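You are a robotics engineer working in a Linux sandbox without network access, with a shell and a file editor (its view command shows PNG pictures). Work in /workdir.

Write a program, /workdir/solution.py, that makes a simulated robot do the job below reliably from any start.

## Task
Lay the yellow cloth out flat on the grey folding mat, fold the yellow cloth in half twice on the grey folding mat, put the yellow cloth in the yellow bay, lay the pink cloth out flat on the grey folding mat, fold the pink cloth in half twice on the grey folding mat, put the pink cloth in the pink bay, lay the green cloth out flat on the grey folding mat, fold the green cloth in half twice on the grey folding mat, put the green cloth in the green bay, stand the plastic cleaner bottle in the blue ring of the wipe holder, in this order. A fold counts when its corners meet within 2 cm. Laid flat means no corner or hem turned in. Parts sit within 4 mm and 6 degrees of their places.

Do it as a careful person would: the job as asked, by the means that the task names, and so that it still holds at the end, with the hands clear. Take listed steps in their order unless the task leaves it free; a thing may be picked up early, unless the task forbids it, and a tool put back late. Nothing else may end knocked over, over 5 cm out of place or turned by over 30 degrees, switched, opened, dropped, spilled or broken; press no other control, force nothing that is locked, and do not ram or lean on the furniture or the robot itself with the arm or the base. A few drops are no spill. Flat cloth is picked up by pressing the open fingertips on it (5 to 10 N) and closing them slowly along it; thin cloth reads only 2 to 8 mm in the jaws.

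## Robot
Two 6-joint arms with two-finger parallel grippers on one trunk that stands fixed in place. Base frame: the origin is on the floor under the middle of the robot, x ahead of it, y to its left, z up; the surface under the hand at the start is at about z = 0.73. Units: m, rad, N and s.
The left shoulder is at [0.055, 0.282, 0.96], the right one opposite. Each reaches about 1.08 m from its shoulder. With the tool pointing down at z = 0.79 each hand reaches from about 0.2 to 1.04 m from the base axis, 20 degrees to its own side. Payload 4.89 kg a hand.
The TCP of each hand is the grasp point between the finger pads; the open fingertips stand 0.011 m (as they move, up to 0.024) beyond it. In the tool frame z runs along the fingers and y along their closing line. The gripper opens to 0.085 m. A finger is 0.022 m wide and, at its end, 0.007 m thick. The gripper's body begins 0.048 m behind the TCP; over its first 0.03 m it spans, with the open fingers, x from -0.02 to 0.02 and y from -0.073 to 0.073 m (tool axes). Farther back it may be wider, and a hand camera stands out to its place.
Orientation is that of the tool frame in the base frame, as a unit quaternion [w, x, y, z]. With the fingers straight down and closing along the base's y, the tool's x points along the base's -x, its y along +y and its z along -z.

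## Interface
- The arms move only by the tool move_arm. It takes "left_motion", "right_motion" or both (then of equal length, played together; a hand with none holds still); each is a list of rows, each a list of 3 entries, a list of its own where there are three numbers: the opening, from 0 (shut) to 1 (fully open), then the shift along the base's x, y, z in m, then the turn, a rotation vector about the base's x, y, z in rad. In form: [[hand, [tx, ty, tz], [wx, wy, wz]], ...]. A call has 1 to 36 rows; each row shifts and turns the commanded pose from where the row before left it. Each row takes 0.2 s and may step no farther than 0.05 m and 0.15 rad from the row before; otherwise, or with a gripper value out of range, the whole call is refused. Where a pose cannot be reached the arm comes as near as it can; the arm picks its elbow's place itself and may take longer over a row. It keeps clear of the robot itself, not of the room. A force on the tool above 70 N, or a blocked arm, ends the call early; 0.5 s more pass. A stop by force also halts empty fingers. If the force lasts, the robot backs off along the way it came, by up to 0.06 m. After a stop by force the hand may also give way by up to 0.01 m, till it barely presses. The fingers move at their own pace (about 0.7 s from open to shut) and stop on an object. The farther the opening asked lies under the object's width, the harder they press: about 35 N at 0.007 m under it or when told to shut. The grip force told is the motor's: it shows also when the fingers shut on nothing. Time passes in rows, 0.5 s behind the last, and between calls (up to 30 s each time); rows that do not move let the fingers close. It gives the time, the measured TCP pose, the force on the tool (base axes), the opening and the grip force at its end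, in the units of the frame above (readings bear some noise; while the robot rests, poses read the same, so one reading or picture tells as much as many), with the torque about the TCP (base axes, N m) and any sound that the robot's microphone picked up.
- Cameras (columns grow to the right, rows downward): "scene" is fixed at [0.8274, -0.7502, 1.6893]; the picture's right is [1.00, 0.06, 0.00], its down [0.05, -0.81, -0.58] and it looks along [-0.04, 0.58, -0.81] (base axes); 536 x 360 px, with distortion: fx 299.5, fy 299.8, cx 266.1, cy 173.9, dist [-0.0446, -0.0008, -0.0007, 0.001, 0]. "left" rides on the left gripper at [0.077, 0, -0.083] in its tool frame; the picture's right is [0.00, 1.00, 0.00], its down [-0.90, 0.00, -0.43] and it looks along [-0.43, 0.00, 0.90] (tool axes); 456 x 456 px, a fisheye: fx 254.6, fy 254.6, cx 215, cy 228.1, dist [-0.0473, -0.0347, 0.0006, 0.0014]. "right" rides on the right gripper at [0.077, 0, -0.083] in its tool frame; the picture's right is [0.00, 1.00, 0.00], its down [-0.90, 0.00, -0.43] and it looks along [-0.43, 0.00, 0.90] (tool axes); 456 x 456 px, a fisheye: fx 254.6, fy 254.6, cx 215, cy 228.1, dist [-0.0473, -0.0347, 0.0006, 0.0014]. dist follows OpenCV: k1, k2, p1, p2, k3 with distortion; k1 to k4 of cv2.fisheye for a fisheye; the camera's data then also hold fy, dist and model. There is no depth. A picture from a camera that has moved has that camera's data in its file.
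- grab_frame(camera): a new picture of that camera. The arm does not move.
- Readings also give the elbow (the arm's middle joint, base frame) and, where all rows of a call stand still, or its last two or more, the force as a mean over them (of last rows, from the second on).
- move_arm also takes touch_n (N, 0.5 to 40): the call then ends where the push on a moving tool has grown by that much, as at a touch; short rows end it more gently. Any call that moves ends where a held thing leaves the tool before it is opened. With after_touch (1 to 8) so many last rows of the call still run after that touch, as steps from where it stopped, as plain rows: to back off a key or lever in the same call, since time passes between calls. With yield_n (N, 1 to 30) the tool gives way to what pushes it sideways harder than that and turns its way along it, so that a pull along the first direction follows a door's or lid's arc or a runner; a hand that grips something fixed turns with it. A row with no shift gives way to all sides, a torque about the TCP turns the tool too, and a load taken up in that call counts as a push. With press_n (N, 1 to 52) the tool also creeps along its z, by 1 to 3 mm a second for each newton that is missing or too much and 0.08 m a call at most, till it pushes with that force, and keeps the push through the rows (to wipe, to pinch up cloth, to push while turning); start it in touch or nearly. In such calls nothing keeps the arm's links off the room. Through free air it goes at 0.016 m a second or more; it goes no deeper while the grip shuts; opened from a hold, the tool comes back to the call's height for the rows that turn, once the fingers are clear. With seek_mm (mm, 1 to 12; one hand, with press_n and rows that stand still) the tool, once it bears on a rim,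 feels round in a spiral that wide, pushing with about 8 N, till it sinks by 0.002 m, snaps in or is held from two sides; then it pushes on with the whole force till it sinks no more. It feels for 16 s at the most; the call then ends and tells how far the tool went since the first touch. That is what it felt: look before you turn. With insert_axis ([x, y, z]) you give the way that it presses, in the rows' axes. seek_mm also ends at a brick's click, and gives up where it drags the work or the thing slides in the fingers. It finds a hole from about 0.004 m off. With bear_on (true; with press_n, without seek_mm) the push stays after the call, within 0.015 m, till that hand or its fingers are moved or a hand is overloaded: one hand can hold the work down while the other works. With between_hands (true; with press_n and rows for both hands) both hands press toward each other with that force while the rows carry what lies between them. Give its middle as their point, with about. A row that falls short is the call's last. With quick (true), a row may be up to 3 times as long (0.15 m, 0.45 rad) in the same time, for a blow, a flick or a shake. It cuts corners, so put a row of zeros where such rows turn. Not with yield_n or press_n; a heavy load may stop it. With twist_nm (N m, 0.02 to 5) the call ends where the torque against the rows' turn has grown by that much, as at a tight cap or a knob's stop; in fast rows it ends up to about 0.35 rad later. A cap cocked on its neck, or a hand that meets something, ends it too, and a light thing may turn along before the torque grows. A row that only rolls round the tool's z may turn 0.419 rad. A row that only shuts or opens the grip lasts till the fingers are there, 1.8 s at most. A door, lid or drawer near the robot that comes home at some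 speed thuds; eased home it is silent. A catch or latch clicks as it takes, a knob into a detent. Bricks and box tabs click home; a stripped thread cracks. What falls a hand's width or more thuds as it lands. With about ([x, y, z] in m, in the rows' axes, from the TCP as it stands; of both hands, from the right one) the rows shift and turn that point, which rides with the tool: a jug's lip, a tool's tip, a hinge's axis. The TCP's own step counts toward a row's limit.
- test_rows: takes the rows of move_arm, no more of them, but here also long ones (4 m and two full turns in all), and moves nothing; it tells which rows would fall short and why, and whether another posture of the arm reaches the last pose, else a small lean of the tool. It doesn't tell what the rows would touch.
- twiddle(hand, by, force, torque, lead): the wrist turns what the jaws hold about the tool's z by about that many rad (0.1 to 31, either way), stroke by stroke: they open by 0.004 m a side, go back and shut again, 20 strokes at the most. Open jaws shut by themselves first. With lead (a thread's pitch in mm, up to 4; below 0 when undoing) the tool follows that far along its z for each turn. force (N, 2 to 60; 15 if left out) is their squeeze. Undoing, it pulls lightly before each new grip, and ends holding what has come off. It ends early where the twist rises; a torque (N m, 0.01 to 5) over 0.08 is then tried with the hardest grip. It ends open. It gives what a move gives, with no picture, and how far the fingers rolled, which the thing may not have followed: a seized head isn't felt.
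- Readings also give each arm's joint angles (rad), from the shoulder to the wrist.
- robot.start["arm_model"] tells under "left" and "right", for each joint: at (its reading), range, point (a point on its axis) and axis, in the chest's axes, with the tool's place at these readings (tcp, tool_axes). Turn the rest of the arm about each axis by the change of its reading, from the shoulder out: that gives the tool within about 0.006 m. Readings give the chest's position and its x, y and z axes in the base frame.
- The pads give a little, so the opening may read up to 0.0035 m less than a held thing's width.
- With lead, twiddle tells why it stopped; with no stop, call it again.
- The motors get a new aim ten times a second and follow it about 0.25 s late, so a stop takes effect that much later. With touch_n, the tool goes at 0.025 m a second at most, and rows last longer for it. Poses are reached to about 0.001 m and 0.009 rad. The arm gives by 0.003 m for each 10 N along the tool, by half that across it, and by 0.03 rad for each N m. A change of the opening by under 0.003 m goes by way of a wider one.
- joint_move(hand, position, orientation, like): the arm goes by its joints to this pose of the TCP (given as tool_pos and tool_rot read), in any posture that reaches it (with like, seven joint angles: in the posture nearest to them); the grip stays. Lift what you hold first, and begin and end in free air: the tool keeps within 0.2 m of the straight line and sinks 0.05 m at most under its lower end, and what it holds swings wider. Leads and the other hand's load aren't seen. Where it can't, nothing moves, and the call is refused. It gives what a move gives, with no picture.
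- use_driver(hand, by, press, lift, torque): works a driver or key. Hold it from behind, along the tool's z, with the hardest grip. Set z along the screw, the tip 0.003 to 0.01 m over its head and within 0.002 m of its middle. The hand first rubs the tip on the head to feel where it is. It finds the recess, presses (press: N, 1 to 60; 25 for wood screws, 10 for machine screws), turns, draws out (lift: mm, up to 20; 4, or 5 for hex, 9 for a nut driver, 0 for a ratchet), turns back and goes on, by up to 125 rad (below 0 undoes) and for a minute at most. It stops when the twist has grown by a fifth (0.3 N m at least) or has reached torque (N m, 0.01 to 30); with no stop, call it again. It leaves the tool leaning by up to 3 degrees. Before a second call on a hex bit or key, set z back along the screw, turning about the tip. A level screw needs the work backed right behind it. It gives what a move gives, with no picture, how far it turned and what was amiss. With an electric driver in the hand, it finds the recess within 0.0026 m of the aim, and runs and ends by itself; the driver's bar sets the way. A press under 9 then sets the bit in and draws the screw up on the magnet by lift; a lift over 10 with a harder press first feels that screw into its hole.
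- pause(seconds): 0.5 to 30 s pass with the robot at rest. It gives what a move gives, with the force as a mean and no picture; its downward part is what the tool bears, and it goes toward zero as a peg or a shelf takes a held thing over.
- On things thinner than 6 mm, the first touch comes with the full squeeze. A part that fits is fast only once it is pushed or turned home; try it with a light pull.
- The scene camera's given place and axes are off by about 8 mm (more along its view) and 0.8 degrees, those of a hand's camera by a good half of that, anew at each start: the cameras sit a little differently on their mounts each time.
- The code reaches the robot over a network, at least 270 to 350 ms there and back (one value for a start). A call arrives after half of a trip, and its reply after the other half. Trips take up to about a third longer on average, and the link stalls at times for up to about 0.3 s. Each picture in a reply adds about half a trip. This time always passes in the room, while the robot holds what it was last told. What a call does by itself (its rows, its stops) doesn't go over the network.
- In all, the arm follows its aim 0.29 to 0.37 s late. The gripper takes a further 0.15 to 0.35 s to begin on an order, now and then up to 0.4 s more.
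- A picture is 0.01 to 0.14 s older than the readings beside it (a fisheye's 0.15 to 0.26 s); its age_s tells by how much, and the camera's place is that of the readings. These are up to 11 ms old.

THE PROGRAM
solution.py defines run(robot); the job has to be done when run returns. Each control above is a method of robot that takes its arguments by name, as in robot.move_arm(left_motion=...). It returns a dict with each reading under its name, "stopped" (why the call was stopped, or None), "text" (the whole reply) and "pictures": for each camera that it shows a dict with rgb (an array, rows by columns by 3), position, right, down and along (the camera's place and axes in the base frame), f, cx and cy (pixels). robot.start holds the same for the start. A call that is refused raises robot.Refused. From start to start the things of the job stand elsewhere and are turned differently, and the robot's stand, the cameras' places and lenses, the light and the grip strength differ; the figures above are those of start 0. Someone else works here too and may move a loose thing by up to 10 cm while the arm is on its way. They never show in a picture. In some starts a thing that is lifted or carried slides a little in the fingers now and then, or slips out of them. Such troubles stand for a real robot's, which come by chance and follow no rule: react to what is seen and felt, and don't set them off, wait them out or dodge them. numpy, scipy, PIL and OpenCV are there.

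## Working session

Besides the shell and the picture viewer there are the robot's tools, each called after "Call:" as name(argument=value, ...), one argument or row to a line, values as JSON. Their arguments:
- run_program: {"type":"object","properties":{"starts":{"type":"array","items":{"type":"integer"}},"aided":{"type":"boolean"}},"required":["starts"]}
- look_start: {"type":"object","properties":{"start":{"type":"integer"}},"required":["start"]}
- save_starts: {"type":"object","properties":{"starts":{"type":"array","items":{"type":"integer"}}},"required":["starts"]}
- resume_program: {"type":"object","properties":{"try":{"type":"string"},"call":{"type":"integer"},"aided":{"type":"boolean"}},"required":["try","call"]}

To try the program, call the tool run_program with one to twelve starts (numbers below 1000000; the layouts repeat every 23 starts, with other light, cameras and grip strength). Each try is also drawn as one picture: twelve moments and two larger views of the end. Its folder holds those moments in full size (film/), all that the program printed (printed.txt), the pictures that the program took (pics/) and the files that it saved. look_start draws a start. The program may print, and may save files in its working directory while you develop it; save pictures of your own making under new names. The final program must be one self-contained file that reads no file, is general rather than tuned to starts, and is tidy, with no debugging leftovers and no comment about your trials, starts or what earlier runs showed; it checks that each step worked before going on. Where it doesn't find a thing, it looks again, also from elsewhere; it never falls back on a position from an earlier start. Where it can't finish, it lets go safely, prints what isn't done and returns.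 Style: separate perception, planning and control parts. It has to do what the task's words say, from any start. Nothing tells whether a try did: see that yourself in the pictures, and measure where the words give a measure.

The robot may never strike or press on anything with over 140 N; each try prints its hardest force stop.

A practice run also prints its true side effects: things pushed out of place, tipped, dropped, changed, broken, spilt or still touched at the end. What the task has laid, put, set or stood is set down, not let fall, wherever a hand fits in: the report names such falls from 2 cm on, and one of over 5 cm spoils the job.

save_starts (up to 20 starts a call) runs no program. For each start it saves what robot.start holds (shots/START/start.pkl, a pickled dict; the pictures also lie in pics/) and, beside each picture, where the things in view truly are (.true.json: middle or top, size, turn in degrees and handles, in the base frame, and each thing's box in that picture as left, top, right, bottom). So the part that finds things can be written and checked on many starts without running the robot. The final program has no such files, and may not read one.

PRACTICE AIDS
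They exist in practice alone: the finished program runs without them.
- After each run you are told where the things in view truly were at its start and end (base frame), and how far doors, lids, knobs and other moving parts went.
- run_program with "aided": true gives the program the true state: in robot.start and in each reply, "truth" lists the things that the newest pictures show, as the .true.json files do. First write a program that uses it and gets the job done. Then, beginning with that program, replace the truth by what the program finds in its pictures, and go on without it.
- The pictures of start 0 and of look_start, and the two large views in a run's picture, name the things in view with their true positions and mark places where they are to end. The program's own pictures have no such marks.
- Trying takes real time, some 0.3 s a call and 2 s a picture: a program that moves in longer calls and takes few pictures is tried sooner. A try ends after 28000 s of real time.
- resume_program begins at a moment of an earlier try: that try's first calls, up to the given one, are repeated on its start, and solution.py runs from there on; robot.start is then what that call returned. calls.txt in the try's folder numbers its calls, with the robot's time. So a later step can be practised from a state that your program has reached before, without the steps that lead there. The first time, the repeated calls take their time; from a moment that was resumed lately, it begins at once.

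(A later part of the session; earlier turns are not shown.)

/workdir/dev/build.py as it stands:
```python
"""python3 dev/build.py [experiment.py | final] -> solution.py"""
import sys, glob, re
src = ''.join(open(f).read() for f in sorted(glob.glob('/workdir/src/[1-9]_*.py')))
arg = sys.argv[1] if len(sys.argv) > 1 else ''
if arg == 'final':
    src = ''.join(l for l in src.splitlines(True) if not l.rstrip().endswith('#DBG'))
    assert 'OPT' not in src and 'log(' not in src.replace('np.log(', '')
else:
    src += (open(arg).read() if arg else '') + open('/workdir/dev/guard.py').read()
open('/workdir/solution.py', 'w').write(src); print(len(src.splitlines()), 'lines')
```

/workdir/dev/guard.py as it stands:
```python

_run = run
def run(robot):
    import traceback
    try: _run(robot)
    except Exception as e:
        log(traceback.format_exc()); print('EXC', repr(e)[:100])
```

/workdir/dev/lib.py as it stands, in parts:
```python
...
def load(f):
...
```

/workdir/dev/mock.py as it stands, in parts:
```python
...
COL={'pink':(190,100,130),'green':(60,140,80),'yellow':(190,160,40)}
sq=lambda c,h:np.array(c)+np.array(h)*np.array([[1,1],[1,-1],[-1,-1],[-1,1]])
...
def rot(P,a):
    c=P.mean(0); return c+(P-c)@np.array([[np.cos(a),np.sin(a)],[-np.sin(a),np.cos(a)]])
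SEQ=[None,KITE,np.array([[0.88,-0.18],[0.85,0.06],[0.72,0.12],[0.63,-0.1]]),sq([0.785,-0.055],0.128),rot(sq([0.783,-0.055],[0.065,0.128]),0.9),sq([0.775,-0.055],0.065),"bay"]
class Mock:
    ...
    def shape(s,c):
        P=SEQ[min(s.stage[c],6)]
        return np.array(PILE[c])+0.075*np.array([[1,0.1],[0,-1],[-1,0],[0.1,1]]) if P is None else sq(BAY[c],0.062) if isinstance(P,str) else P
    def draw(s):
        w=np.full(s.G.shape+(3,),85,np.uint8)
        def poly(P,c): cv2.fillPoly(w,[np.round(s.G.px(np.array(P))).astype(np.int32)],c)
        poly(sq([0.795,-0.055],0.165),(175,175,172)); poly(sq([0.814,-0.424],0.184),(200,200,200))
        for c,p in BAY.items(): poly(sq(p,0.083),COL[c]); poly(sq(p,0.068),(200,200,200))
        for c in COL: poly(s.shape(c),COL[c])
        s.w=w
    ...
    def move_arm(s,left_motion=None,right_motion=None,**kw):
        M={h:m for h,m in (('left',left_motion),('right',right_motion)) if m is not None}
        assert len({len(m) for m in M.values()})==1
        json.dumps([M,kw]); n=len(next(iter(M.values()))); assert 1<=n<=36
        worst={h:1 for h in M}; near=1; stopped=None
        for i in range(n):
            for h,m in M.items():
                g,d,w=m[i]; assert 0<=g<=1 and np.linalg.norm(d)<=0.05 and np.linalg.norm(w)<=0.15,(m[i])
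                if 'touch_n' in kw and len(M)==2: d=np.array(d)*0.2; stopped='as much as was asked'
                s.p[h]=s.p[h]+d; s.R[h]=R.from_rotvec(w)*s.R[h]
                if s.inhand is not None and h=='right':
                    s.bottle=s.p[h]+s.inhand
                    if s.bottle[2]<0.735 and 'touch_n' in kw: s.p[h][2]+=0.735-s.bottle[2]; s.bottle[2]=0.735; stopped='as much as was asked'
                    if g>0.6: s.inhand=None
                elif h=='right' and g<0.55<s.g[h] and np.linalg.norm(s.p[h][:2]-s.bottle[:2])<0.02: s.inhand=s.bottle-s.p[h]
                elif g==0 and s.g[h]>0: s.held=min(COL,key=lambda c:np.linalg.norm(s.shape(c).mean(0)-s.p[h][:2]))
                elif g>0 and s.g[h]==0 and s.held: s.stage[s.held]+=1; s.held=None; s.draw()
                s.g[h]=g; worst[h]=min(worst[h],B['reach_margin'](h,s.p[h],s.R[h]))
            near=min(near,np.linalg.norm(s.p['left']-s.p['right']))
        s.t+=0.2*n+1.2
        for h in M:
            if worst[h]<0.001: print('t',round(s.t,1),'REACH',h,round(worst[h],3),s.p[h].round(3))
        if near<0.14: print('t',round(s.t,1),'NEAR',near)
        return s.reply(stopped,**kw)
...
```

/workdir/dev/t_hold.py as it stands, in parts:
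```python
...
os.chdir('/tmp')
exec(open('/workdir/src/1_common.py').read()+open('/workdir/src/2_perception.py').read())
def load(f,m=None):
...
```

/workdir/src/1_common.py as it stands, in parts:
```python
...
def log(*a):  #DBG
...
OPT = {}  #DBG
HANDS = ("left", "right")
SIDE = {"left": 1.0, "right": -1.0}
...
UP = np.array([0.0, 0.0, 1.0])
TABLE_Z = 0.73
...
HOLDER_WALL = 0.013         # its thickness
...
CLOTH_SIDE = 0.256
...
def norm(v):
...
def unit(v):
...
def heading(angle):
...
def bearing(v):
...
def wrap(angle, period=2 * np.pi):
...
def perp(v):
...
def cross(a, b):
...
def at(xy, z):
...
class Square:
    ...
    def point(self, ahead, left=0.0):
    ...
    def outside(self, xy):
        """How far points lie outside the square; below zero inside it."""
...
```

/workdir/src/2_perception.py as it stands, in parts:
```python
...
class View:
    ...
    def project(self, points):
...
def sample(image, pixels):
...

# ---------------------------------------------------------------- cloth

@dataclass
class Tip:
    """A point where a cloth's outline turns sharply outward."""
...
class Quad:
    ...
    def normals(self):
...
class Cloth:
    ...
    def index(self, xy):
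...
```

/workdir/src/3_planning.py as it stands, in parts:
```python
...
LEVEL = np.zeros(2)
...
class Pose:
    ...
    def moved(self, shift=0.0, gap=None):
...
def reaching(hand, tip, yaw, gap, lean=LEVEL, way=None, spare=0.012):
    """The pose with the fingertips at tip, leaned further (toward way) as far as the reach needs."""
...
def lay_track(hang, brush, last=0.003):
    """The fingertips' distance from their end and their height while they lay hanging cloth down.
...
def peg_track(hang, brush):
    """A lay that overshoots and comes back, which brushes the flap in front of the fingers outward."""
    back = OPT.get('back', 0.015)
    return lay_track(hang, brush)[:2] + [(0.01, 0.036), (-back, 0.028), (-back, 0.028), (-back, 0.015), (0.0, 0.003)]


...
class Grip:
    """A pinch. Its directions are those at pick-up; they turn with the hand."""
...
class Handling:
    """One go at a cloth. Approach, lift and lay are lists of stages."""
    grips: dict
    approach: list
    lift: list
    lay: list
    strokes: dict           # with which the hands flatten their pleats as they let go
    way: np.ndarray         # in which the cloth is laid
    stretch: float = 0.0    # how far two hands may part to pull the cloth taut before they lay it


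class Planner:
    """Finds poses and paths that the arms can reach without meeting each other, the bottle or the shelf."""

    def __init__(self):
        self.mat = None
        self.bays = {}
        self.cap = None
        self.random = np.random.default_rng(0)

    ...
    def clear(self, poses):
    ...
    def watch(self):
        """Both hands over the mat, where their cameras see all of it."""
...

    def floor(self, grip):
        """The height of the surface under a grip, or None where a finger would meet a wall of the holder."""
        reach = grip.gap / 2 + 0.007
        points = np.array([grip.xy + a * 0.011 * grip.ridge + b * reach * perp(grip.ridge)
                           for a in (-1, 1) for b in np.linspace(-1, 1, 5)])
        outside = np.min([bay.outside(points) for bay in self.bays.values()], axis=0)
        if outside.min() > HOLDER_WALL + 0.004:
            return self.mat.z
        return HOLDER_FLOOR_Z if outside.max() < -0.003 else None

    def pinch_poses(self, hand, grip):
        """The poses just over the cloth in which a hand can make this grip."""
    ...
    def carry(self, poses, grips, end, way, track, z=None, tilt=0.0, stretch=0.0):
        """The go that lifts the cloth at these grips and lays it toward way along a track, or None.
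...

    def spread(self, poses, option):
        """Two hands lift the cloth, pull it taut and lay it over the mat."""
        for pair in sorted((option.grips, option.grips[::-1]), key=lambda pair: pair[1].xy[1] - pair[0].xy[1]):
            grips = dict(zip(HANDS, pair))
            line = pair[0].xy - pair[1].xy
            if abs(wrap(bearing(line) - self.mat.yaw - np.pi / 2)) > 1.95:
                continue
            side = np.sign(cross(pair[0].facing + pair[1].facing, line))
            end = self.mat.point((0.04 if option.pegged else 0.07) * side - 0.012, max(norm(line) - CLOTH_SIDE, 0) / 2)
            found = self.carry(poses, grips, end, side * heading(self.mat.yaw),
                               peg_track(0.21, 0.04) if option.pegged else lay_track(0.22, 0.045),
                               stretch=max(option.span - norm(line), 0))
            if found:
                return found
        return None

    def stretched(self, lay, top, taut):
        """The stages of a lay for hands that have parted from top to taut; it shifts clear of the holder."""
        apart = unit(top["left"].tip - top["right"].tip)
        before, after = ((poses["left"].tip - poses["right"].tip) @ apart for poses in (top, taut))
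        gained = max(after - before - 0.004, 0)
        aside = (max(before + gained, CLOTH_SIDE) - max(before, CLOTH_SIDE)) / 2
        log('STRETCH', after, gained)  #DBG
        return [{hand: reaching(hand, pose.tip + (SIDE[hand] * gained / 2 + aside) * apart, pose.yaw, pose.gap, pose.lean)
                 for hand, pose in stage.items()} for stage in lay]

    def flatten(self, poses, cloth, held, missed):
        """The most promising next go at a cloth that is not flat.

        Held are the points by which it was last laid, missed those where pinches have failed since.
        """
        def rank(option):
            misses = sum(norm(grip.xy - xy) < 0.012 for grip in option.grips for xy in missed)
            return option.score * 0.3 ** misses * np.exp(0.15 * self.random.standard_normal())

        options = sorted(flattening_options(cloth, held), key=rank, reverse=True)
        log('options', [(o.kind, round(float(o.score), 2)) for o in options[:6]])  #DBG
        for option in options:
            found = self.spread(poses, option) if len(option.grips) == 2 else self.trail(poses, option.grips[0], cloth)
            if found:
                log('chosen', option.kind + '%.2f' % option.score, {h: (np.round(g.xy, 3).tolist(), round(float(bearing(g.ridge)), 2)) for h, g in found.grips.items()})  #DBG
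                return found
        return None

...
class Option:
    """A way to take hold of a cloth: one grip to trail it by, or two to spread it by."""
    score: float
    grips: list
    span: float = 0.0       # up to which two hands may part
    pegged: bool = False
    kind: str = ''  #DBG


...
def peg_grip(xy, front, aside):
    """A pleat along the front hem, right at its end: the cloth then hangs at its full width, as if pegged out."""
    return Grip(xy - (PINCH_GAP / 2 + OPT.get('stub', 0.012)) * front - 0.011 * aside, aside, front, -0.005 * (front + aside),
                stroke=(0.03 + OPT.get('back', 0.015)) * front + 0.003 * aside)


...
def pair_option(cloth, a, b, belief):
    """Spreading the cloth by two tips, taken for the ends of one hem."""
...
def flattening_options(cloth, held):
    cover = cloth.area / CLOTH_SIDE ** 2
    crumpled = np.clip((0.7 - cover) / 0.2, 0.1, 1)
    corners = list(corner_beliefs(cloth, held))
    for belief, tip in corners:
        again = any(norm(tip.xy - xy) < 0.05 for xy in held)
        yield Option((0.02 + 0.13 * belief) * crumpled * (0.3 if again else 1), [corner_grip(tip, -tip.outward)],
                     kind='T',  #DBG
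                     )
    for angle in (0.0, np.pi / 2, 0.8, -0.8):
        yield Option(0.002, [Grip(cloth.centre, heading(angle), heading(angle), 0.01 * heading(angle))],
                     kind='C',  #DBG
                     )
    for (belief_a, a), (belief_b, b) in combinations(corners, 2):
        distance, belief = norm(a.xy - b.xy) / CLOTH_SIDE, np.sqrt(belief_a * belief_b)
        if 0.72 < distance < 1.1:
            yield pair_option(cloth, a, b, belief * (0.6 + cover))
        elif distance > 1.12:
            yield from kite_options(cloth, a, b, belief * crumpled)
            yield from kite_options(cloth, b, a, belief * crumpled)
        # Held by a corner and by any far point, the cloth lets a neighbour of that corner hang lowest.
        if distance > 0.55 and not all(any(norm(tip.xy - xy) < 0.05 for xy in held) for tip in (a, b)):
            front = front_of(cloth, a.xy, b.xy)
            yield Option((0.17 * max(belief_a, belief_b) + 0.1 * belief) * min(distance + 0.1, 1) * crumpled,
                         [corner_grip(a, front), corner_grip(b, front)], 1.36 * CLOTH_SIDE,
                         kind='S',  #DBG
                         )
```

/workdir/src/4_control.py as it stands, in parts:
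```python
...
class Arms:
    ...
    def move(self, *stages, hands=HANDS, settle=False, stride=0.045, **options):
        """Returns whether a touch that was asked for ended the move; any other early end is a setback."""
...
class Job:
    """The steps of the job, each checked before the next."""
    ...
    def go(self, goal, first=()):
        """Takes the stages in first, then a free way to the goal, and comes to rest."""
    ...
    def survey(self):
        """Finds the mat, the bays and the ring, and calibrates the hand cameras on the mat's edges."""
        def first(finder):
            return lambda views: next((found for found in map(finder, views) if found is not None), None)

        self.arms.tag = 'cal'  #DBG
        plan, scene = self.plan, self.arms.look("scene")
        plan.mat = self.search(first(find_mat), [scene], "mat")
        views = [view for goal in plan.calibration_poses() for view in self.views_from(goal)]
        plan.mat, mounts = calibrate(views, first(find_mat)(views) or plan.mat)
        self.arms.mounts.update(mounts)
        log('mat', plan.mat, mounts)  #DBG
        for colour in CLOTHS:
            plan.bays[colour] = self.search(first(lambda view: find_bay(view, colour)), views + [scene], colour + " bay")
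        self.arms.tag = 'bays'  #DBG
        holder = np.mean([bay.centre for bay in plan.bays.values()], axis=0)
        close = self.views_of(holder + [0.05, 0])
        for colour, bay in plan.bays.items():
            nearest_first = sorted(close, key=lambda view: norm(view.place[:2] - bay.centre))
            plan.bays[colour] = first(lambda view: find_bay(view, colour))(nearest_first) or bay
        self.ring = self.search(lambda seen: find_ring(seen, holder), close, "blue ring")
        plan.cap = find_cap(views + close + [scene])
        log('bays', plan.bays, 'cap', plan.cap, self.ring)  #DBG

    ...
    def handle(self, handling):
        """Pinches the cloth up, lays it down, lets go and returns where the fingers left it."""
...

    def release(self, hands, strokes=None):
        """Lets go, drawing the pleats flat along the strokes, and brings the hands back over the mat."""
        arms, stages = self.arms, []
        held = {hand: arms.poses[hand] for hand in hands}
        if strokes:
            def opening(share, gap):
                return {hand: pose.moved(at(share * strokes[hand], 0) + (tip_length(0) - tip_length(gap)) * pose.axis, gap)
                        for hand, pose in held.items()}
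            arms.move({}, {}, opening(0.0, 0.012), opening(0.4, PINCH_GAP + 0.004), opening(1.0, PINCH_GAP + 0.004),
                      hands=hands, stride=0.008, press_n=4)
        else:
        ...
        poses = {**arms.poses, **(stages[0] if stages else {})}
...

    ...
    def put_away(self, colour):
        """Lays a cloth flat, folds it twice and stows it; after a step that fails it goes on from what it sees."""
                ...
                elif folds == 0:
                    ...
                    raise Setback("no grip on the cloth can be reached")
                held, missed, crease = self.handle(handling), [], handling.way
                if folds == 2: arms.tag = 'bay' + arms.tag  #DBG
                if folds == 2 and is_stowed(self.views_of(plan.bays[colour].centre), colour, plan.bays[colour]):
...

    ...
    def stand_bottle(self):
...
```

```bash
cd /workdir
python3 - <<'E'
import re
p='/workdir/src/2_perception.py'; s=open(p).read()
s=s.replace('''# ---------------------------------------------------------------- cloth

@dataclass
class Tip:''','''def find_brink(views, mat):
    """How far the table reaches in front of the mat's middle: there its tint gives way to the floor's."""
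    out = mat.side / 2 + np.arange(0.006, 0.12, 0.001)
    xy = np.array([[mat.point(-ahead, left) for ahead in out] for left in np.linspace(-0.4, 0.4, 30) * mat.side])
    change = np.zeros(len(out) - 8)
    for view in views:
        colour = sample(view.rgb.astype(np.float32), view.project(np.dstack([xy, np.full(xy.shape[:2], TABLE_Z)])))
        seen, warmth = colour.min(2) > 15, np.log((colour[..., 0] + 1) / (colour[..., 2] + 1))
        change += np.median(np.where(seen[:, 8:] & seen[:, :-8], warmth[:, 8:] - warmth[:, :-8], 0), axis=0)
    return out[4 + np.convolve(np.abs(change), np.ones(7), "same").argmax()]


# ---------------------------------------------------------------- cloth

@dataclass
class Tip:''')
open(p,'w').write(s)

p='/workdir/src/3_planning.py'; s=open(p).read()
s=s.replace('''    back = OPT.get('back', 0.015)
    return lay_track(hang, brush)[:2] + [(0.01, 0.036), (-back, 0.028), (-back, 0.028), (-back, 0.015), (0.0, 0.003)]
''','''    return lay_track(hang, brush)[:2] + [(0.01, 0.036), (-0.015, 0.028), (-0.015, 0.028), (-0.015, 0.015), (0.0, 0.003)]
''')
s=s.replace('''    stretch: float = 0.0    # how far two hands may part to pull the cloth taut before they lay it

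''','''    stretch: float = 0.0    # how far two hands may part to pull the cloth taut before they lay it


@dataclass
class Tow:
    """Both hands press on the cloth and slide it over the table, which leaves no pleat."""
    grips: dict
    approach: list
    slide: dict

''')
s=s.replace('''        self.mat = None
        self.bays = {}''','''        self.mat = None
        self.brink = None
        self.bays = {}''')
s=s.replace('''    def floor(self, grip):
        """The height of the surface under a grip, or None where a finger would meet a wall of the holder."""''','''    def inland(self, xy):
        """How far points lie from the table's front edge."""
        return (xy - self.mat.centre) @ heading(self.mat.yaw) + self.brink

    def floor(self, grip):
        """The height of the surface under a grip, or None where a finger would meet a wall or miss the table."""''')
s=s.replace('''        if outside.min() > HOLDER_WALL + 0.004:
            return self.mat.z''','''        if outside.min() > HOLDER_WALL + 0.004 and self.inland(points).min() > 0:
            return self.mat.z''')
old=s[s.index('    def spread(self, poses, option):'):s.index('    def stretched(')]
new='''    def spread(self, poses, option):
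        """Two hands lift the cloth, pull it taut and lay it over the mat.

        A cloth that hangs square is draped: it is let go beyond the table's edge, where the pleats fall open.
        """
        ahead = heading(self.mat.yaw)
        plans = []
        for pair in (option.grips, option.grips[::-1]):
            line = pair[0].xy - pair[1].xy
            turn = abs(wrap(bearing(line) - self.mat.yaw - np.pi / 2))
            side = np.sign(cross(pair[0].facing + pair[1].facing, line))
            if turn < 1.95:
                plans.append((turn + side * option.square, pair, side))
        for _, pair, side in sorted(plans, key=lambda plan: plan[0]):
            width = norm(pair[0].xy - pair[1].xy)
            aside, stretch = max(width - CLOTH_SIDE, 0) / 2, max(option.span - width, 0)
            if option.square and (side < 0 or OPT.get('flip')):
                grips = [replace(grip, facing=-side * grip.facing, stroke=None) for grip in pair]
                end = self.mat.point(-self.brink - OPT.get('over', 0.012) - 0.012 * (side > 0), aside)
                found = self.carry(poses, dict(zip(HANDS, grips)), end, -ahead, lay_track(0.21, 0.05), tilt=OPT.get('tilt', 0.4), stretch=stretch)
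                option.kind += 'D' if side < 0 else 'V'  #DBG
            else:
                end = self.mat.point((0.06 if option.square else 0.07) * side - 0.012, aside)
                found = self.carry(poses, dict(zip(HANDS, pair)), end, side * ahead,
                                   peg_track(0.21, 0.04) if option.square else lay_track(0.22, 0.045), stretch=stretch)
            if found:
                return found
        return None

    def tow(self, poses, cloth):
        """Both hands slide a draped cloth by its far corners until it lies in the middle of the mat."""
        ahead, left = self.mat.normals()[:2]
        tips = [tip for tip in cloth.tips if self.inland(tip.xy) > 0.1]
        ends = [max(tips, key=lambda tip: tip.xy @ (ahead + SIDE[hand] * left), default=None) for hand in HANDS]
        if ends[0] is ends[1] or abs(norm(ends[0].xy - ends[1].xy) / CLOTH_SIDE - 1) > 0.12:
            return None
        along, width = unit(ends[0].xy - ends[1].xy), max(norm(ends[0].xy - ends[1].xy), CLOTH_SIDE) + OPT.get('wider', 0.002)
        gap, turn = OPT.get('towgap', 0.012), wrap(bearing(left) - bearing(along))
        back = gap / 2 + 0.004
        grips = {hand: Grip(tip.xy + back * perp(along) - 0.009 * SIDE[hand] * along, along, ahead, LEVEL, gap, force=OPT.get('towforce', 5.0))
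                 for hand, tip in zip(HANDS, ends)}
        goals = {hand: self.mat.point(CLOTH_SIDE / 2 - 0.015 - back, SIDE[hand] * (width / 2 - 0.009)) for hand in HANDS}
        for choice in product(*(self.pinch_poses(*item) for item in grips.items())):
            presses = dict(zip(HANDS, choice))
            slide = {hand: reaching(hand, at(goals[hand], pose.tip[2]), pose.yaw + turn, gap, spare=0.006) for hand, pose in presses.items()}
            approach = self.clear(presses) and self.clear(slide) and self.approach(poses, presses)
            if approach:
                log('chosen', 'TOW', {h: (np.round(g.xy, 3).tolist(), round(float(bearing(g.ridge)), 2)) for h, g in grips.items()})  #DBG
                return Tow(grips, approach, slide)
        return None

'''
s=s.replace(old,new)
s=s.replace('''        options = sorted(flattening_options(cloth, held), key=rank, reverse=True)
''','''        if self.inland(cloth.outline).min() < 0.005:
            tow = self.tow(poses, cloth) if cloth.area > 0.55 * CLOTH_SIDE ** 2 else None
            if tow:
                return tow
            cloth.tips = [tip for tip in cloth.tips if self.inland(tip.xy) > 0.012]
        options = sorted(flattening_options(cloth, held), key=rank, reverse=True)
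''')
s=s.replace("    pegged: bool = False\n","    square: bool = False    # whether the cloth will hang from two neighbouring corners at its full width\n")
s=s.replace("stroke=(0.03 + OPT.get('back', 0.015)) * front + 0.003 * aside)","stroke=0.045 * front + 0.003 * aside)")
s=s.replace('''            yield pair_option(cloth, a, b, belief * (0.6 + cover))''','''            fresh = sum(all(norm(tip.xy - xy) > 0.06 for xy in held) for tip in (a, b))
            yield pair_option(cloth, a, b, belief * (0.6 + cover) * (0.3, 0.75, 1.0)[fresh])''')
s=s.replace('''        # Held by a corner and by any far point''','''        # Held by a corner and by any far point''')
open(p,'w').write(s)

p='/workdir/src/4_control.py'; s=open(p).read()
s=s.replace('''        self.arms.mounts.update(mounts)
        log('mat', plan.mat, mounts)  #DBG''','''        self.arms.mounts.update(mounts)
        plan.brink = find_brink(views, plan.mat)
        log('mat', plan.mat, mounts, plan.brink)  #DBG''')
s=s.replace('''    def release(self, hands, strokes=None):''','''    def tow(self, tow):
        """Presses the fingertips on the cloth, slides it and lifts them off again."""
        arms = self.arms
        arms.move(*tow.approach, settle=True)
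        arms.move({}, {}, {}, {}, tow.slide, {}, stride=0.012, press_n=tow.grips["left"].force)
        self.go(self.plan.watch(), [{hand: pose.moved(rise * UP) for hand, pose in arms.poses.items()} for rise in (0.008, 0.03)])

    def release(self, hands, strokes=None):''')
s=s.replace('''                held, missed, crease = self.handle(handling), [], handling.way
''','''                if isinstance(handling, Tow):
                    self.tow(handling)
                    held, missed = [], []
                    continue
                held, missed, crease = self.handle(handling), [], handling.way
''')
open(p,'w').write(s)
E
grep -n "pegged\|option.kind" src/3_planning.py
```

```text
348:                option.kind += 'D' if side < 0 else 'V'  #DBG
408:                log('chosen', option.kind + '%.2f' % option.score, {h: (np.round(g.xy, 3).tolist(), round(float(bearing(g.ridge)), 2)) for h, g in found.grips.items()})  #DBG
508:    """A pleat along the front hem, right at its end: the cloth then hangs at its full width, as if pegged out."""
```

```bash
cd /workdir; python3 - <<'E'
p='/workdir/dev/mock.py'; s=open(p).read()
s=s.replace("sq([0.785,-0.055],0.128),rot(","sq([0.687,-0.055],[0.098,0.128]),sq([0.785,-0.055],0.128),rot(").replace("min(s.stage[c],6)","min(s.stage[c],7)")
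s=s.replace("        poly(sq([0.795,-0.055],0.165)","        poly(sq([0.291,0],[0.3,0.8]),(110,105,95)); poly(sq([0.795,-0.055],0.165)")
s=s.replace("        s.t+=0.2*n+1.2\n","""        s.t+=0.2*n+1.2
        if 'press_n' in kw and len(M)==2 and all(np.linalg.norm(np.sum([r[1] for r in m],0))>0.07 for m in M.values()):
            c=min(COL,key=lambda c:np.linalg.norm(s.shape(c).mean(0)-[0.7,-0.055])); s.stage[c]+=1; s.draw()
""")
open(p,'w').write(s)
E
cat > dev/x11.py <<'E'

def run(robot):
    job = Job(robot)
    k = int(round(robot.start['pictures']['scene']['f'] * 100))
    rng = np.random.default_rng(k + 1)
    colour = rng.choice(['yellow', 'yellow', 'pink'])
    def vary():
        OPT.update(flip=int(rng.choice([0, 1])), force2=float(rng.choice([9, 20])), towgap=float(rng.choice([0.003, 0.012])), towforce=float(rng.choice([4, 8])), over=float(rng.choice([0.01, 0.02])))
        log('MODE', {k: v for k, v in OPT.items() if k != 'vary'})
    OPT.update(vary=vary, goes=12, bottle_goes=2)
    job.plan.random = rng
    job.survey()
    try: job.stand_bottle(); print('bottle')
    except Setback as e: log(e)
    try: job.put_away(colour); print('stowed')
    except Setback as e: log(e)
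E
python3 dev/build.py dev/x11.py; for k in 0 5; do python3 dev/mock.py $k; grep -a "chosen\|^mat" /tmp/mock/log.txt | cut -c1-200; done
```

```text
1617 lines
bottle
t 184.6 NEAR 0.10842788358259114
t 186.6 NEAR 0.10842788358259114
t 191.0 NEAR 0.10861016515303389
t 193.9 NEAR 0.1092874742083842
t 199.5 NEAR 0.10928747420838421
stowed
t 228 {'pink': 0, 'green': 0, 'yellow': 7} [ 0.903 -0.513  0.735]
mat Square(centre=array([ 0.79498034, -0.05496289]), yaw=np.float64(-9.146071840818997e-05), side=np.float64(0.33099522065856224), z=0.733) {'left': array([ 1.10114629e-04,  6.42339672e-06,  1.3632668
chosen T0.15 {'left': ([0.74, 0.165], -1.55)}
chosen K0.41 {'left': ([0.707, 0.081], 2.36), 'right': ([0.745, -0.181], -1.58)}
chosen P1_1.04 {'left': ([0.65, -0.075], 2.79), 'right': ([0.868, -0.165], -0.87)}
chosen TOW {'left': ([0.776, 0.065], 1.57), 'right': ([0.776, -0.175], 1.57)}
chosen F1 {'left': ([0.789, 0.059], 1.57), 'right': ([0.789, -0.169], 1.57)}
chosen F2 {'left': ([0.814, -0.016], 0.9), 'right': ([0.753, -0.092], -2.25)}
chosen ST {'right': ([0.827, -0.055], 1.57)}
bottle
t 178.6 NEAR 0.10843539391606075
t 180.6 NEAR 0.10843539391606076
t 185.0 NEAR 0.10861611857548994
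t 187.9 NEAR 0.10929498454185378
t 193.5 NEAR 0.10929498454185378
stowed
t 222 {'pink': 7, 'green': 0, 'yellow': 0} [ 0.903 -0.513  0.735]
mat Square(centre=array([ 0.79499067, -0.055013  ]), yaw=np.float64(-0.00022425290218882374), side=np.float64(0.33092650103982846), z=0.733) {'left': array([-1.42300218e-04, -1.89849287e-06,  1.172310
chosen T0.14 {'left': ([1.024, 0.207], 0.03)}
chosen P0_0.14 {'left': ([0.7, 0.065], 2.87), 'right': ([0.745, -0.181], -1.58)}
chosen P1_1.04 {'left': ([0.65, -0.075], 2.8), 'right': ([0.867, -0.164], -0.89)}
chosen TOW {'left': ([0.776, 0.065], 1.57), 'right': ([0.776, -0.175], 1.57)}
chosen F1 {'left': ([0.789, 0.059], 1.57), 'right': ([0.789, -0.168], 1.57)}
chosen F2 {'left': ([0.814, -0.016], 0.89), 'right': ([0.753, -0.092], -2.25)}
chosen ST {'right': ([0.827, -0.055], 1.57)}
```

Call:
run_program(
  starts=[0,1,2,3,4,5,6,7,8,9,10,11],
)

```text
start 0: the program ran to its end; ended at 348 s after 138 calls; force stops 0; side effects: none; picture: runs/011_start0/film.png
truly, at the start (base frame, m): yellow cloth middle [0.764, 0.237, 0.749]; grey folding mat top [0.795, -0.055, 0.733], turned -90.0 degrees; yellow bay top [0.903, -0.335, 0.735], turned -90.0 degrees; pink cloth middle [0.939, 0.2, 0.747]; pink bay top [0.725, -0.335, 0.735], turned -90.0 degrees; green cloth middle [0.814, 0.395, 0.746]; green bay top [0.725, -0.513, 0.735], turned -90.0 degrees; plastic cleaner bottle middle [1.09, -0.19, 0.804], turned 61.0 degrees
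truly, at the end (base frame, m): yellow cloth middle [0.751, -0.04, 0.735]; grey folding mat top [0.795, -0.055, 0.733], turned -90.0 degrees; yellow bay top [0.903, -0.335, 0.735], turned -90.0 degrees; pink cloth middle [0.939, 0.2, 0.747]; pink bay top [0.725, -0.335, 0.735], turned -90.0 degrees; green cloth middle [0.814, 0.395, 0.746]; green bay top [0.725, -0.513, 0.735], turned -90.0 degrees; plastic cleaner bottle middle [1.09, -0.19, 0.804], turned 61.0 degrees

start 1: the program ran to its end; ended at 357 s after 136 calls; force stops 1, the hardest at 70 N; side effects: none; picture: runs/011_start1/film.png
truly, at the start (base frame, m): yellow cloth middle [0.72, 0.205, 0.744]; grey folding mat top [0.795, -0.055, 0.733], turned -90.0 degrees; yellow bay top [0.903, -0.335, 0.735], turned -90.0 degrees; pink cloth middle [0.978, 0.183, 0.748]; pink bay top [0.725, -0.335, 0.735], turned -90.0 degrees; green cloth middle [0.814, 0.395, 0.746]; green bay top [0.725, -0.513, 0.735], turned -90.0 degrees; plastic cleaner bottle middle [1.058, -0.077, 0.804], turned 41.0 degrees; sample cup middle [0.88, 0.65, 1.13], turned 180.0 degrees
truly, at the end (base frame, m): yellow cloth middle [0.719, 0.206, 0.744]; grey folding mat top [0.795, -0.055, 0.733], turned -90.0 degrees; yellow bay top [0.903, -0.335, 0.735], turned -90.0 degrees; pink cloth middle [0.657, -0.05, 0.724]; pink bay top [0.725, -0.335, 0.735], turned -90.0 degrees; green cloth middle [0.814, 0.395, 0.746]; green bay top [0.725, -0.513, 0.735], turned -90.0 degrees; plastic cleaner bottle middle [0.903, -0.515, 0.809], turned 18.0 degrees
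bottle

start 2: the program ran to its end; ended at 354 s after 143 calls; force stops 0; side effects: none; picture: runs/011_start2/film.png
truly, at the start (base frame, m): yellow cloth middle [0.764, 0.237, 0.749]; grey folding mat top [0.795, -0.055, 0.733], turned -90.0 degrees; yellow bay top [0.903, -0.335, 0.735], turned -90.0 degrees; pink cloth middle [0.978, 0.19, 0.747]; pink bay top [0.725, -0.335, 0.735], turned -90.0 degrees; green cloth middle [0.814, 0.395, 0.746]; green bay top [0.725, -0.513, 0.735], turned -90.0 degrees; plastic cleaner bottle middle [1.098, -0.3, 0.804], turned -100.0 degrees
truly, at the end (base frame, m): yellow cloth middle [0.763, 0.235, 0.747]; grey folding mat top [0.795, -0.055, 0.733], turned -90.0 degrees; yellow bay top [0.903, -0.335, 0.735], turned -90.0 degrees; pink cloth middle [0.737, -0.089, 0.744]; pink bay top [0.725, -0.335, 0.735], turned -90.0 degrees; green cloth middle [0.814, 0.395, 0.746]; green bay top [0.725, -0.513, 0.735], turned -90.0 degrees; plastic cleaner bottle middle [1.098, -0.3, 0.804], turned -100.0 degrees

start 3: the program ran to its end; ended at 403 s after 149 calls; force stops 0; side effects: none; picture: runs/011_start3/film.png
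truly, at the start (base frame, m): yellow cloth middle [0.735, 0.182, 0.748]; grey folding mat top [0.795, -0.055, 0.733], turned -90.0 degrees; yellow bay top [0.903, -0.335, 0.735], turned -90.0 degrees; pink cloth middle [0.95, 0.228, 0.757]; pink bay top [0.725, -0.335, 0.735], turned -90.0 degrees; green cloth middle [0.814, 0.395, 0.746]; green bay top [0.725, -0.513, 0.735], turned -90.0 degrees; plastic cleaner bottle middle [1.048, -0.154, 0.804], turned -173.0 degrees
truly, at the end (base frame, m): yellow cloth middle [0.752, -0.061, 0.737]; grey folding mat top [0.795, -0.055, 0.733], turned -90.0 degrees; yellow bay top [0.903, -0.335, 0.735], turned -90.0 degrees; pink cloth middle [0.95, 0.228, 0.757]; pink bay top [0.725, -0.335, 0.735], turned -90.0 degrees; green cloth middle [0.814, 0.395, 0.746]; green bay top [0.725, -0.513, 0.735], turned -90.0 degrees; plastic cleaner bottle middle [1.048, -0.154, 0.804], turned -173.0 degrees

start 4: the program ran to its end; ended at 409 s after 157 calls; force stops 0; side effects: none; picture: runs/011_start4/film.png
truly, at the start (base frame, m): yellow cloth middle [0.764, 0.237, 0.749]; grey folding mat top [0.795, -0.055, 0.733], turned -90.0 degrees; yellow bay top [0.903, -0.335, 0.735], turned -90.0 degrees; pink cloth middle [0.953, 0.199, 0.751]; pink bay top [0.725, -0.335, 0.735], turned -90.0 degrees; green cloth middle [0.814, 0.395, 0.746]; green bay top [0.725, -0.513, 0.735], turned -90.0 degrees; plastic cleaner bottle middle [1.073, -0.264, 0.804], turned 43.0 degrees
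truly, at the end (base frame, m): yellow cloth middle [0.809, -0.052, 0.739]; grey folding mat top [0.795, -0.055, 0.733], turned -90.0 degrees; yellow bay top [0.903, -0.335, 0.735], turned -90.0 degrees; pink cloth middle [0.953, 0.199, 0.751]; pink bay top [0.725, -0.335, 0.735], turned -90.0 degrees; green cloth middle [0.814, 0.395, 0.746]; green bay top [0.725, -0.513, 0.735], turned -90.0 degrees; plastic cleaner bottle middle [0.903, -0.512, 0.809], turned 25.0 degrees
bottle

start 5: the program ran to its end; ended at 397 s after 147 calls; force stops 0; side effects: none; picture: runs/011_start5/film.png
truly, at the start (base frame, m): yellow cloth middle [0.763, 0.237, 0.749]; grey folding mat top [0.795, -0.055, 0.733], turned -90.0 degrees; yellow bay top [0.903, -0.335, 0.735], turned -90.0 degrees; pink cloth middle [0.93, 0.23, 0.752]; pink bay top [0.725, -0.335, 0.735], turned -90.0 degrees; green cloth middle [0.813, 0.396, 0.746]; green bay top [0.725, -0.513, 0.735], turned -90.0 degrees; plastic cleaner bottle middle [1.033, -0.081, 0.804], turned -171.0 degrees; sample cup middle [0.88, 0.65, 1.13], turned -180.0 degrees; sample cup middle [0.97, 0.64, 1.13], turned -180.0 degrees
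truly, at the end (base frame, m): yellow cloth middle [0.763, 0.237, 0.749]; grey folding mat top [0.795, -0.055, 0.733], turned -90.0 degrees; yellow bay top [0.903, -0.335, 0.735], turned -90.0 degrees; pink cloth middle [0.761, -0.019, 0.738]; pink bay top [0.725, -0.335, 0.735], turned -90.0 degrees; green cloth middle [0.813, 0.396, 0.746]; green bay top [0.725, -0.513, 0.735], turned -90.0 degrees; plastic cleaner bottle middle [0.904, -0.513, 0.809], turned 162.0 degrees

start 6: the program ran to its end; ended at 371 s after 144 calls; force stops 0; side effects: none; picture: runs/011_start6/film.png
truly, at the start (base frame, m): yellow cloth middle [0.764, 0.237, 0.749]; grey folding mat top [0.795, -0.055, 0.733], turned -90.0 degrees; yellow bay top [0.903, -0.335, 0.735], turned -90.0 degrees; pink cloth middle [0.958, 0.182, 0.748]; pink bay top [0.725, -0.335, 0.735], turned -90.0 degrees; green cloth middle [0.814, 0.395, 0.746]; green bay top [0.725, -0.513, 0.735], turned -90.0 degrees; plastic cleaner bottle middle [1.066, -0.302, 0.804], turned -122.0 degrees
truly, at the end (base frame, m): yellow cloth middle [0.769, -0.048, 0.736]; grey folding mat top [0.795, -0.055, 0.733], turned -90.0 degrees; yellow bay top [0.903, -0.335, 0.735], turned -90.0 degrees; pink cloth middle [0.958, 0.182, 0.748]; pink bay top [0.725, -0.335, 0.735], turned -90.0 degrees; green cloth middle [0.814, 0.395, 0.746]; green bay top [0.725, -0.513, 0.735], turned -90.0 degrees; plastic cleaner bottle middle [1.066, -0.302, 0.804], turned -122.0 degrees

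start 7: the program ran to its end; ended at 341 s after 134 calls; force stops 0; side effects: none; picture: runs/011_start7/film.png
truly, at the start (base frame, m): yellow cloth middle [0.764, 0.237, 0.749]; grey folding mat top [0.795, -0.055, 0.733], turned -90.0 degrees; yellow bay top [0.903, -0.335, 0.735], turned -90.0 degrees; pink cloth middle [0.997, 0.22, 0.746]; pink bay top [0.725, -0.335, 0.735], turned -90.0 degrees; green cloth middle [0.814, 0.395, 0.746]; green bay top [0.725, -0.513, 0.735], turned -90.0 degrees; plastic cleaner bottle middle [1.047, -0.223, 0.804], turned -159.0 degrees
truly, at the end (base frame, m): yellow cloth middle [0.774, -0.052, 0.734]; grey folding mat top [0.795, -0.055, 0.733], turned -90.0 degrees; yellow bay top [0.903, -0.335, 0.735], turned -90.0 degrees; pink cloth middle [0.997, 0.22, 0.746]; pink bay top [0.725, -0.335, 0.735], turned -90.0 degrees; green cloth middle [0.814, 0.395, 0.746]; green bay top [0.725, -0.513, 0.735], turned -90.0 degrees; plastic cleaner bottle middle [1.047, -0.223, 0.804], turned -159.0 degrees

start 8: the program ran to its end; ended at 324 s after 133 calls; force stops 0; side effects: none; picture: runs/011_start8/film.png
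truly, at the start (base frame, m): yellow cloth middle [0.764, 0.237, 0.749]; grey folding mat top [0.795, -0.055, 0.733], turned -90.0 degrees; yellow bay top [0.903, -0.335, 0.735], turned -90.0 degrees; pink cloth middle [0.963, 0.195, 0.75]; pink bay top [0.725, -0.335, 0.735], turned -90.0 degrees; green cloth middle [0.814, 0.395, 0.746]; green bay top [0.725, -0.513, 0.735], turned -90.0 degrees; plastic cleaner bottle middle [1.075, -0.225, 0.804], turned 47.0 degrees; sample cup middle [0.88, 0.65, 1.13], turned 180.0 degrees
truly, at the end (base frame, m): yellow cloth middle [0.792, -0.046, 0.736]; grey folding mat top [0.795, -0.055, 0.733], turned -90.0 degrees; yellow bay top [0.903, -0.335, 0.735], turned -90.0 degrees; pink cloth middle [0.963, 0.195, 0.75]; pink bay top [0.725, -0.335, 0.735], turned -90.0 degrees; green cloth middle [0.814, 0.395, 0.746]; green bay top [0.725, -0.513, 0.735], turned -90.0 degrees; plastic cleaner bottle middle [1.075, -0.225, 0.804], turned 47.0 degrees

start 9: the program ran to its end; ended at 385 s after 146 calls; force stops 0; side effects: none; picture: runs/011_start9/film.png
truly, at the start (base frame, m): yellow cloth middle [0.764, 0.237, 0.749]; grey folding mat top [0.795, -0.055, 0.733], turned -90.0 degrees; yellow bay top [0.903, -0.335, 0.735], turned -90.0 degrees; pink cloth middle [0.961, 0.199, 0.75]; pink bay top [0.725, -0.335, 0.735], turned -90.0 degrees; green cloth middle [0.814, 0.395, 0.746]; green bay top [0.725, -0.513, 0.735], turned -90.0 degrees; plastic cleaner bottle middle [1.048, -0.27, 0.804], turned -96.0 degrees; sample cup middle [0.88, 0.65, 1.13], turned 180.0 degrees
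truly, at the end (base frame, m): yellow cloth middle [0.764, 0.237, 0.749]; grey folding mat top [0.795, -0.055, 0.733], turned -90.0 degrees; yellow bay top [0.903, -0.335, 0.735], turned -90.0 degrees; pink cloth middle [0.812, -0.019, 0.74]; pink bay top [0.725, -0.335, 0.735], turned -90.0 degrees; green cloth middle [0.814, 0.395, 0.746]; green bay top [0.725, -0.513, 0.735], turned -90.0 degrees; plastic cleaner bottle middle [1.048, -0.27, 0.804], turned -96.0 degrees

start 10: the program ran to its end; ended at 361 s after 133 calls; force stops 0; side effects: none; picture: runs/011_start10/film.png
truly, at the start (base frame, m): yellow cloth middle [0.764, 0.237, 0.749]; grey folding mat top [0.795, -0.055, 0.733], turned -90.0 degrees; yellow bay top [0.903, -0.335, 0.735], turned -90.0 degrees; pink cloth middle [0.945, 0.173, 0.745]; pink bay top [0.725, -0.335, 0.735], turned -90.0 degrees; green cloth middle [0.814, 0.395, 0.746]; green bay top [0.725, -0.513, 0.735], turned -90.0 degrees; plastic cleaner bottle middle [1.031, -0.02, 0.804], turned 36.0 degrees
truly, at the end (base frame, m): yellow cloth middle [0.751, -0.074, 0.744]; grey folding mat top [0.795, -0.055, 0.733], turned -90.0 degrees; yellow bay top [0.903, -0.335, 0.735], turned -90.0 degrees; pink cloth middle [0.945, 0.173, 0.745]; pink bay top [0.725, -0.335, 0.735], turned -90.0 degrees; green cloth middle [0.814, 0.395, 0.746]; green bay top [0.725, -0.513, 0.735], turned -90.0 degrees; plastic cleaner bottle middle [0.947, -0.202, 0.761], turned -25.0 degrees

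start 11: the program ran to its end; ended at 338 s after 136 calls; force stops 0; side effects: none; picture: runs/011_start11/film.png
truly, at the start (base frame, m): yellow cloth middle [0.764, 0.237, 0.749]; grey folding mat top [0.795, -0.055, 0.733], turned -90.0 degrees; yellow bay top [0.903, -0.335, 0.735], turned -90.0 degrees; pink cloth middle [0.969, 0.185, 0.751]; pink bay top [0.725, -0.335, 0.735], turned -90.0 degrees; green cloth middle [0.814, 0.395, 0.746]; green bay top [0.725, -0.513, 0.735], turned -90.0 degrees; plastic cleaner bottle middle [1.068, -0.187, 0.804], turned -11.0 degrees
truly, at the end (base frame, m): yellow cloth middle [0.763, 0.235, 0.748]; grey folding mat top [0.795, -0.055, 0.733], turned -90.0 degrees; yellow bay top [0.903, -0.335, 0.735], turned -90.0 degrees; pink cloth middle [0.763, -0.05, 0.735]; pink bay top [0.725, -0.335, 0.735], turned -90.0 degrees; green cloth middle [0.814, 0.395, 0.746]; green bay top [0.725, -0.513, 0.735], turned -90.0 degrees; plastic cleaner bottle middle [1.068, -0.187, 0.804], turned -11.0 degrees
```

```bash
cd /workdir; for k in 0 1 2 3 4 5 6 7 8 9 10 11; do echo "== $k"; grep -a "SETBACK\|CAP\|FOOT\|bottle would" runs/011_start$k/log.txt | cut -c1-170 | head -12; done; python3 dev/seq.py 011 0.0024 12 0 1 2 3 4 5
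```

```text
== 0
CAP [1.0924, -0.1854, 0.8546] [1.0907, -0.1883, 0.8534]
CAP2 [1.0907, -0.1883, 0.8534] None 0.75
SETBACK the bottle is not where it was
CAP [1.0934, -0.1836, 0.8532] [1.0909, -0.1882, 0.8532]
CAP2 [1.0909, -0.1882, 0.8532] None 0.75
SETBACK the bottle is not where it was
the bottle would not stand in its ring
== 1
CAP [1.0566, -0.0794, 0.8532] [1.0564, -0.0786, 0.8525]
CAP2 [1.0564, -0.0786, 0.8525] [1.0525, -0.0771, 0.8505] 0.75
FOOT 0.77
SETBACK stopped in row 2 (right hand): it sank and bears again, or is held from two sides; the commanded pose is now the measured one
CAP [0.8984, -0.5136, 0.8617] [0.9012, -0.5158, 0.8583]
SETBACK stopped in row 11 (right hand): the force on the tool passed its limit at 70 N (the readings are from after the stop); the commanded pose is now the measured one
== 2
CAP [1.0879, -0.2935, 0.8566] [1.0984, -0.2969, 0.8517]
CAP2 [1.0984, -0.2969, 0.8517] None 0.75
SETBACK the bottle is not where it was
CAP [1.0878, -0.2938, 0.8569] [1.099, -0.2972, 0.8515]
CAP2 [1.099, -0.2972, 0.8515] None 0.75
SETBACK the bottle is not where it was
the bottle would not stand in its ring
SETBACK stopped in row 2 (left hand): the held thing left the tool; the commanded pose is now the measured one
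== 3
CAP [1.0542, -0.1547, 0.8482] [1.0483, -0.1539, 0.855]
CAP2 [1.0483, -0.1539, 0.855] None 0.75
SETBACK the bottle is not where it was
CAP [1.0542, -0.1545, 0.8479] [1.049, -0.1538, 0.8542]
CAP2 [1.049, -0.1538, 0.8542] None 0.75
SETBACK the bottle is not where it was
the bottle would not stand in its ring
SETBACK stopped in row 3 (right hand): the held thing left the tool; the commanded pose is now the measured one
== 4
CAP [1.0751, -0.2613, 0.8527] [1.0748, -0.2621, 0.8529]
CAP2 [1.0748, -0.2621, 0.8529] [1.0764, -0.2618, 0.8505] 0.75
FOOT 0.7345
CAP [0.8874, -0.4924, 0.8732] [0.9049, -0.5104, 0.8578]
SETBACK stopped in row 4 (right hand): the held thing left the tool; the commanded pose is now the measured one
== 5
CAP [1.0332, -0.0792, 0.8535] [1.033, -0.0795, 0.8539]
CAP2 [1.033, -0.0795, 0.8539] None 0.75
SETBACK the bottle is not where it was
CAP [1.0336, -0.0791, 0.853] [1.0328, -0.0792, 0.8542]
CAP2 [1.0328, -0.0792, 0.8542] [1.0318, -0.079, 0.8498] 0.75
FOOT 0.7705
SETBACK stopped in row 2 (right hand): it sank and bears again, or is held from two sides; the commanded pose is now the measured one
the bottle would not stand in its ring
SETBACK stopped in row 4 (left hand): the held thing left the tool; the commanded pose is now the measured one
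== 6
CAP [1.062, -0.2974, 0.8559] [1.0665, -0.3001, 0.8529]
CAP2 [1.0665, -0.3001, 0.8529] None 0.75
SETBACK the bottle is not where it was
CAP [1.0598, -0.2967, 0.8571] [1.0671, -0.3001, 0.8524]
CAP2 [1.0671, -0.3001, 0.8524] None 0.75
SETBACK the bottle is not where it was
the bottle would not stand in its ring
== 7
CAP [1.0534, -0.225, 0.849] [1.0439, -0.2228, 0.8534]
CAP2 [1.0439, -0.2228, 0.8534] None 0.75
SETBACK the bottle is not where it was
CAP [1.0533, -0.2245, 0.8486] [1.0446, -0.2229, 0.8524]
CAP2 [1.0446, -0.2229, 0.8524] None 0.75
SETBACK the bottle is not where it was
the bottle would not stand in its ring
== 8
CAP [1.0635, -0.2231, 0.86] [1.0761, -0.2246, 0.8542]
CAP2 [1.0761, -0.2246, 0.8542] None 0.75
SETBACK the bottle is not where it was
CAP [1.0635, -0.2231, 0.8597] [1.0764, -0.2245, 0.8538]
CAP2 [1.0764, -0.2245, 0.8538] None 0.75
SETBACK the bottle is not where it was
the bottle would not stand in its ring
SETBACK stopped in row 3 (left hand): the held thing left the tool; the commanded pose is now the measured one
== 9
CAP [1.0553, -0.2699, 0.8524] [1.0488, -0.271, 0.8545]
CAP2 [1.0488, -0.271, 0.8545] None 0.75
SETBACK the bottle is not where it was
CAP [1.0554, -0.2699, 0.8528] [1.0493, -0.2709, 0.8544]
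CAP2 [1.0493, -0.2709, 0.8544] None 0.75
SETBACK the bottle is not where it was
the bottle would not stand in its ring
== 10
CAP [1.0333, -0.022, 0.8531] [1.0289, -0.022, 0.8545]
CAP2 [1.0289, -0.022, 0.8545] [1.0304, -0.021, 0.8543] 0.75
SETBACK stopped in row 14 (right hand): the held thing left the tool; the commanded pose is now the measured one
CAP [0.9178, -0.2453, 0.7671] [0.9174, -0.2452, 0.7682]
CAP2 [0.9174, -0.2452, 0.7682] [0.9143, -0.2444, 0.7688] 0.75
SETBACK the fingers missed the bottle
the bottle would not stand in its ring
== 11
CAP [1.0767, -0.1925, 0.8395] [1.0682, -0.1861, 0.8506]
CAP2 [1.0682, -0.1861, 0.8506] None 0.75
SETBACK the bottle is not where it was
CAP [1.0768, -0.1924, 0.8398] [1.068, -0.1861, 0.851]
CAP2 [1.068, -0.1861, 0.851] None 0.75
SETBACK the bottle is not where it was
the bottle would not stand in its ring
SETBACK stopped in row 6 (left hand): the held thing left the tool; the commanded pose is now the measured one
```

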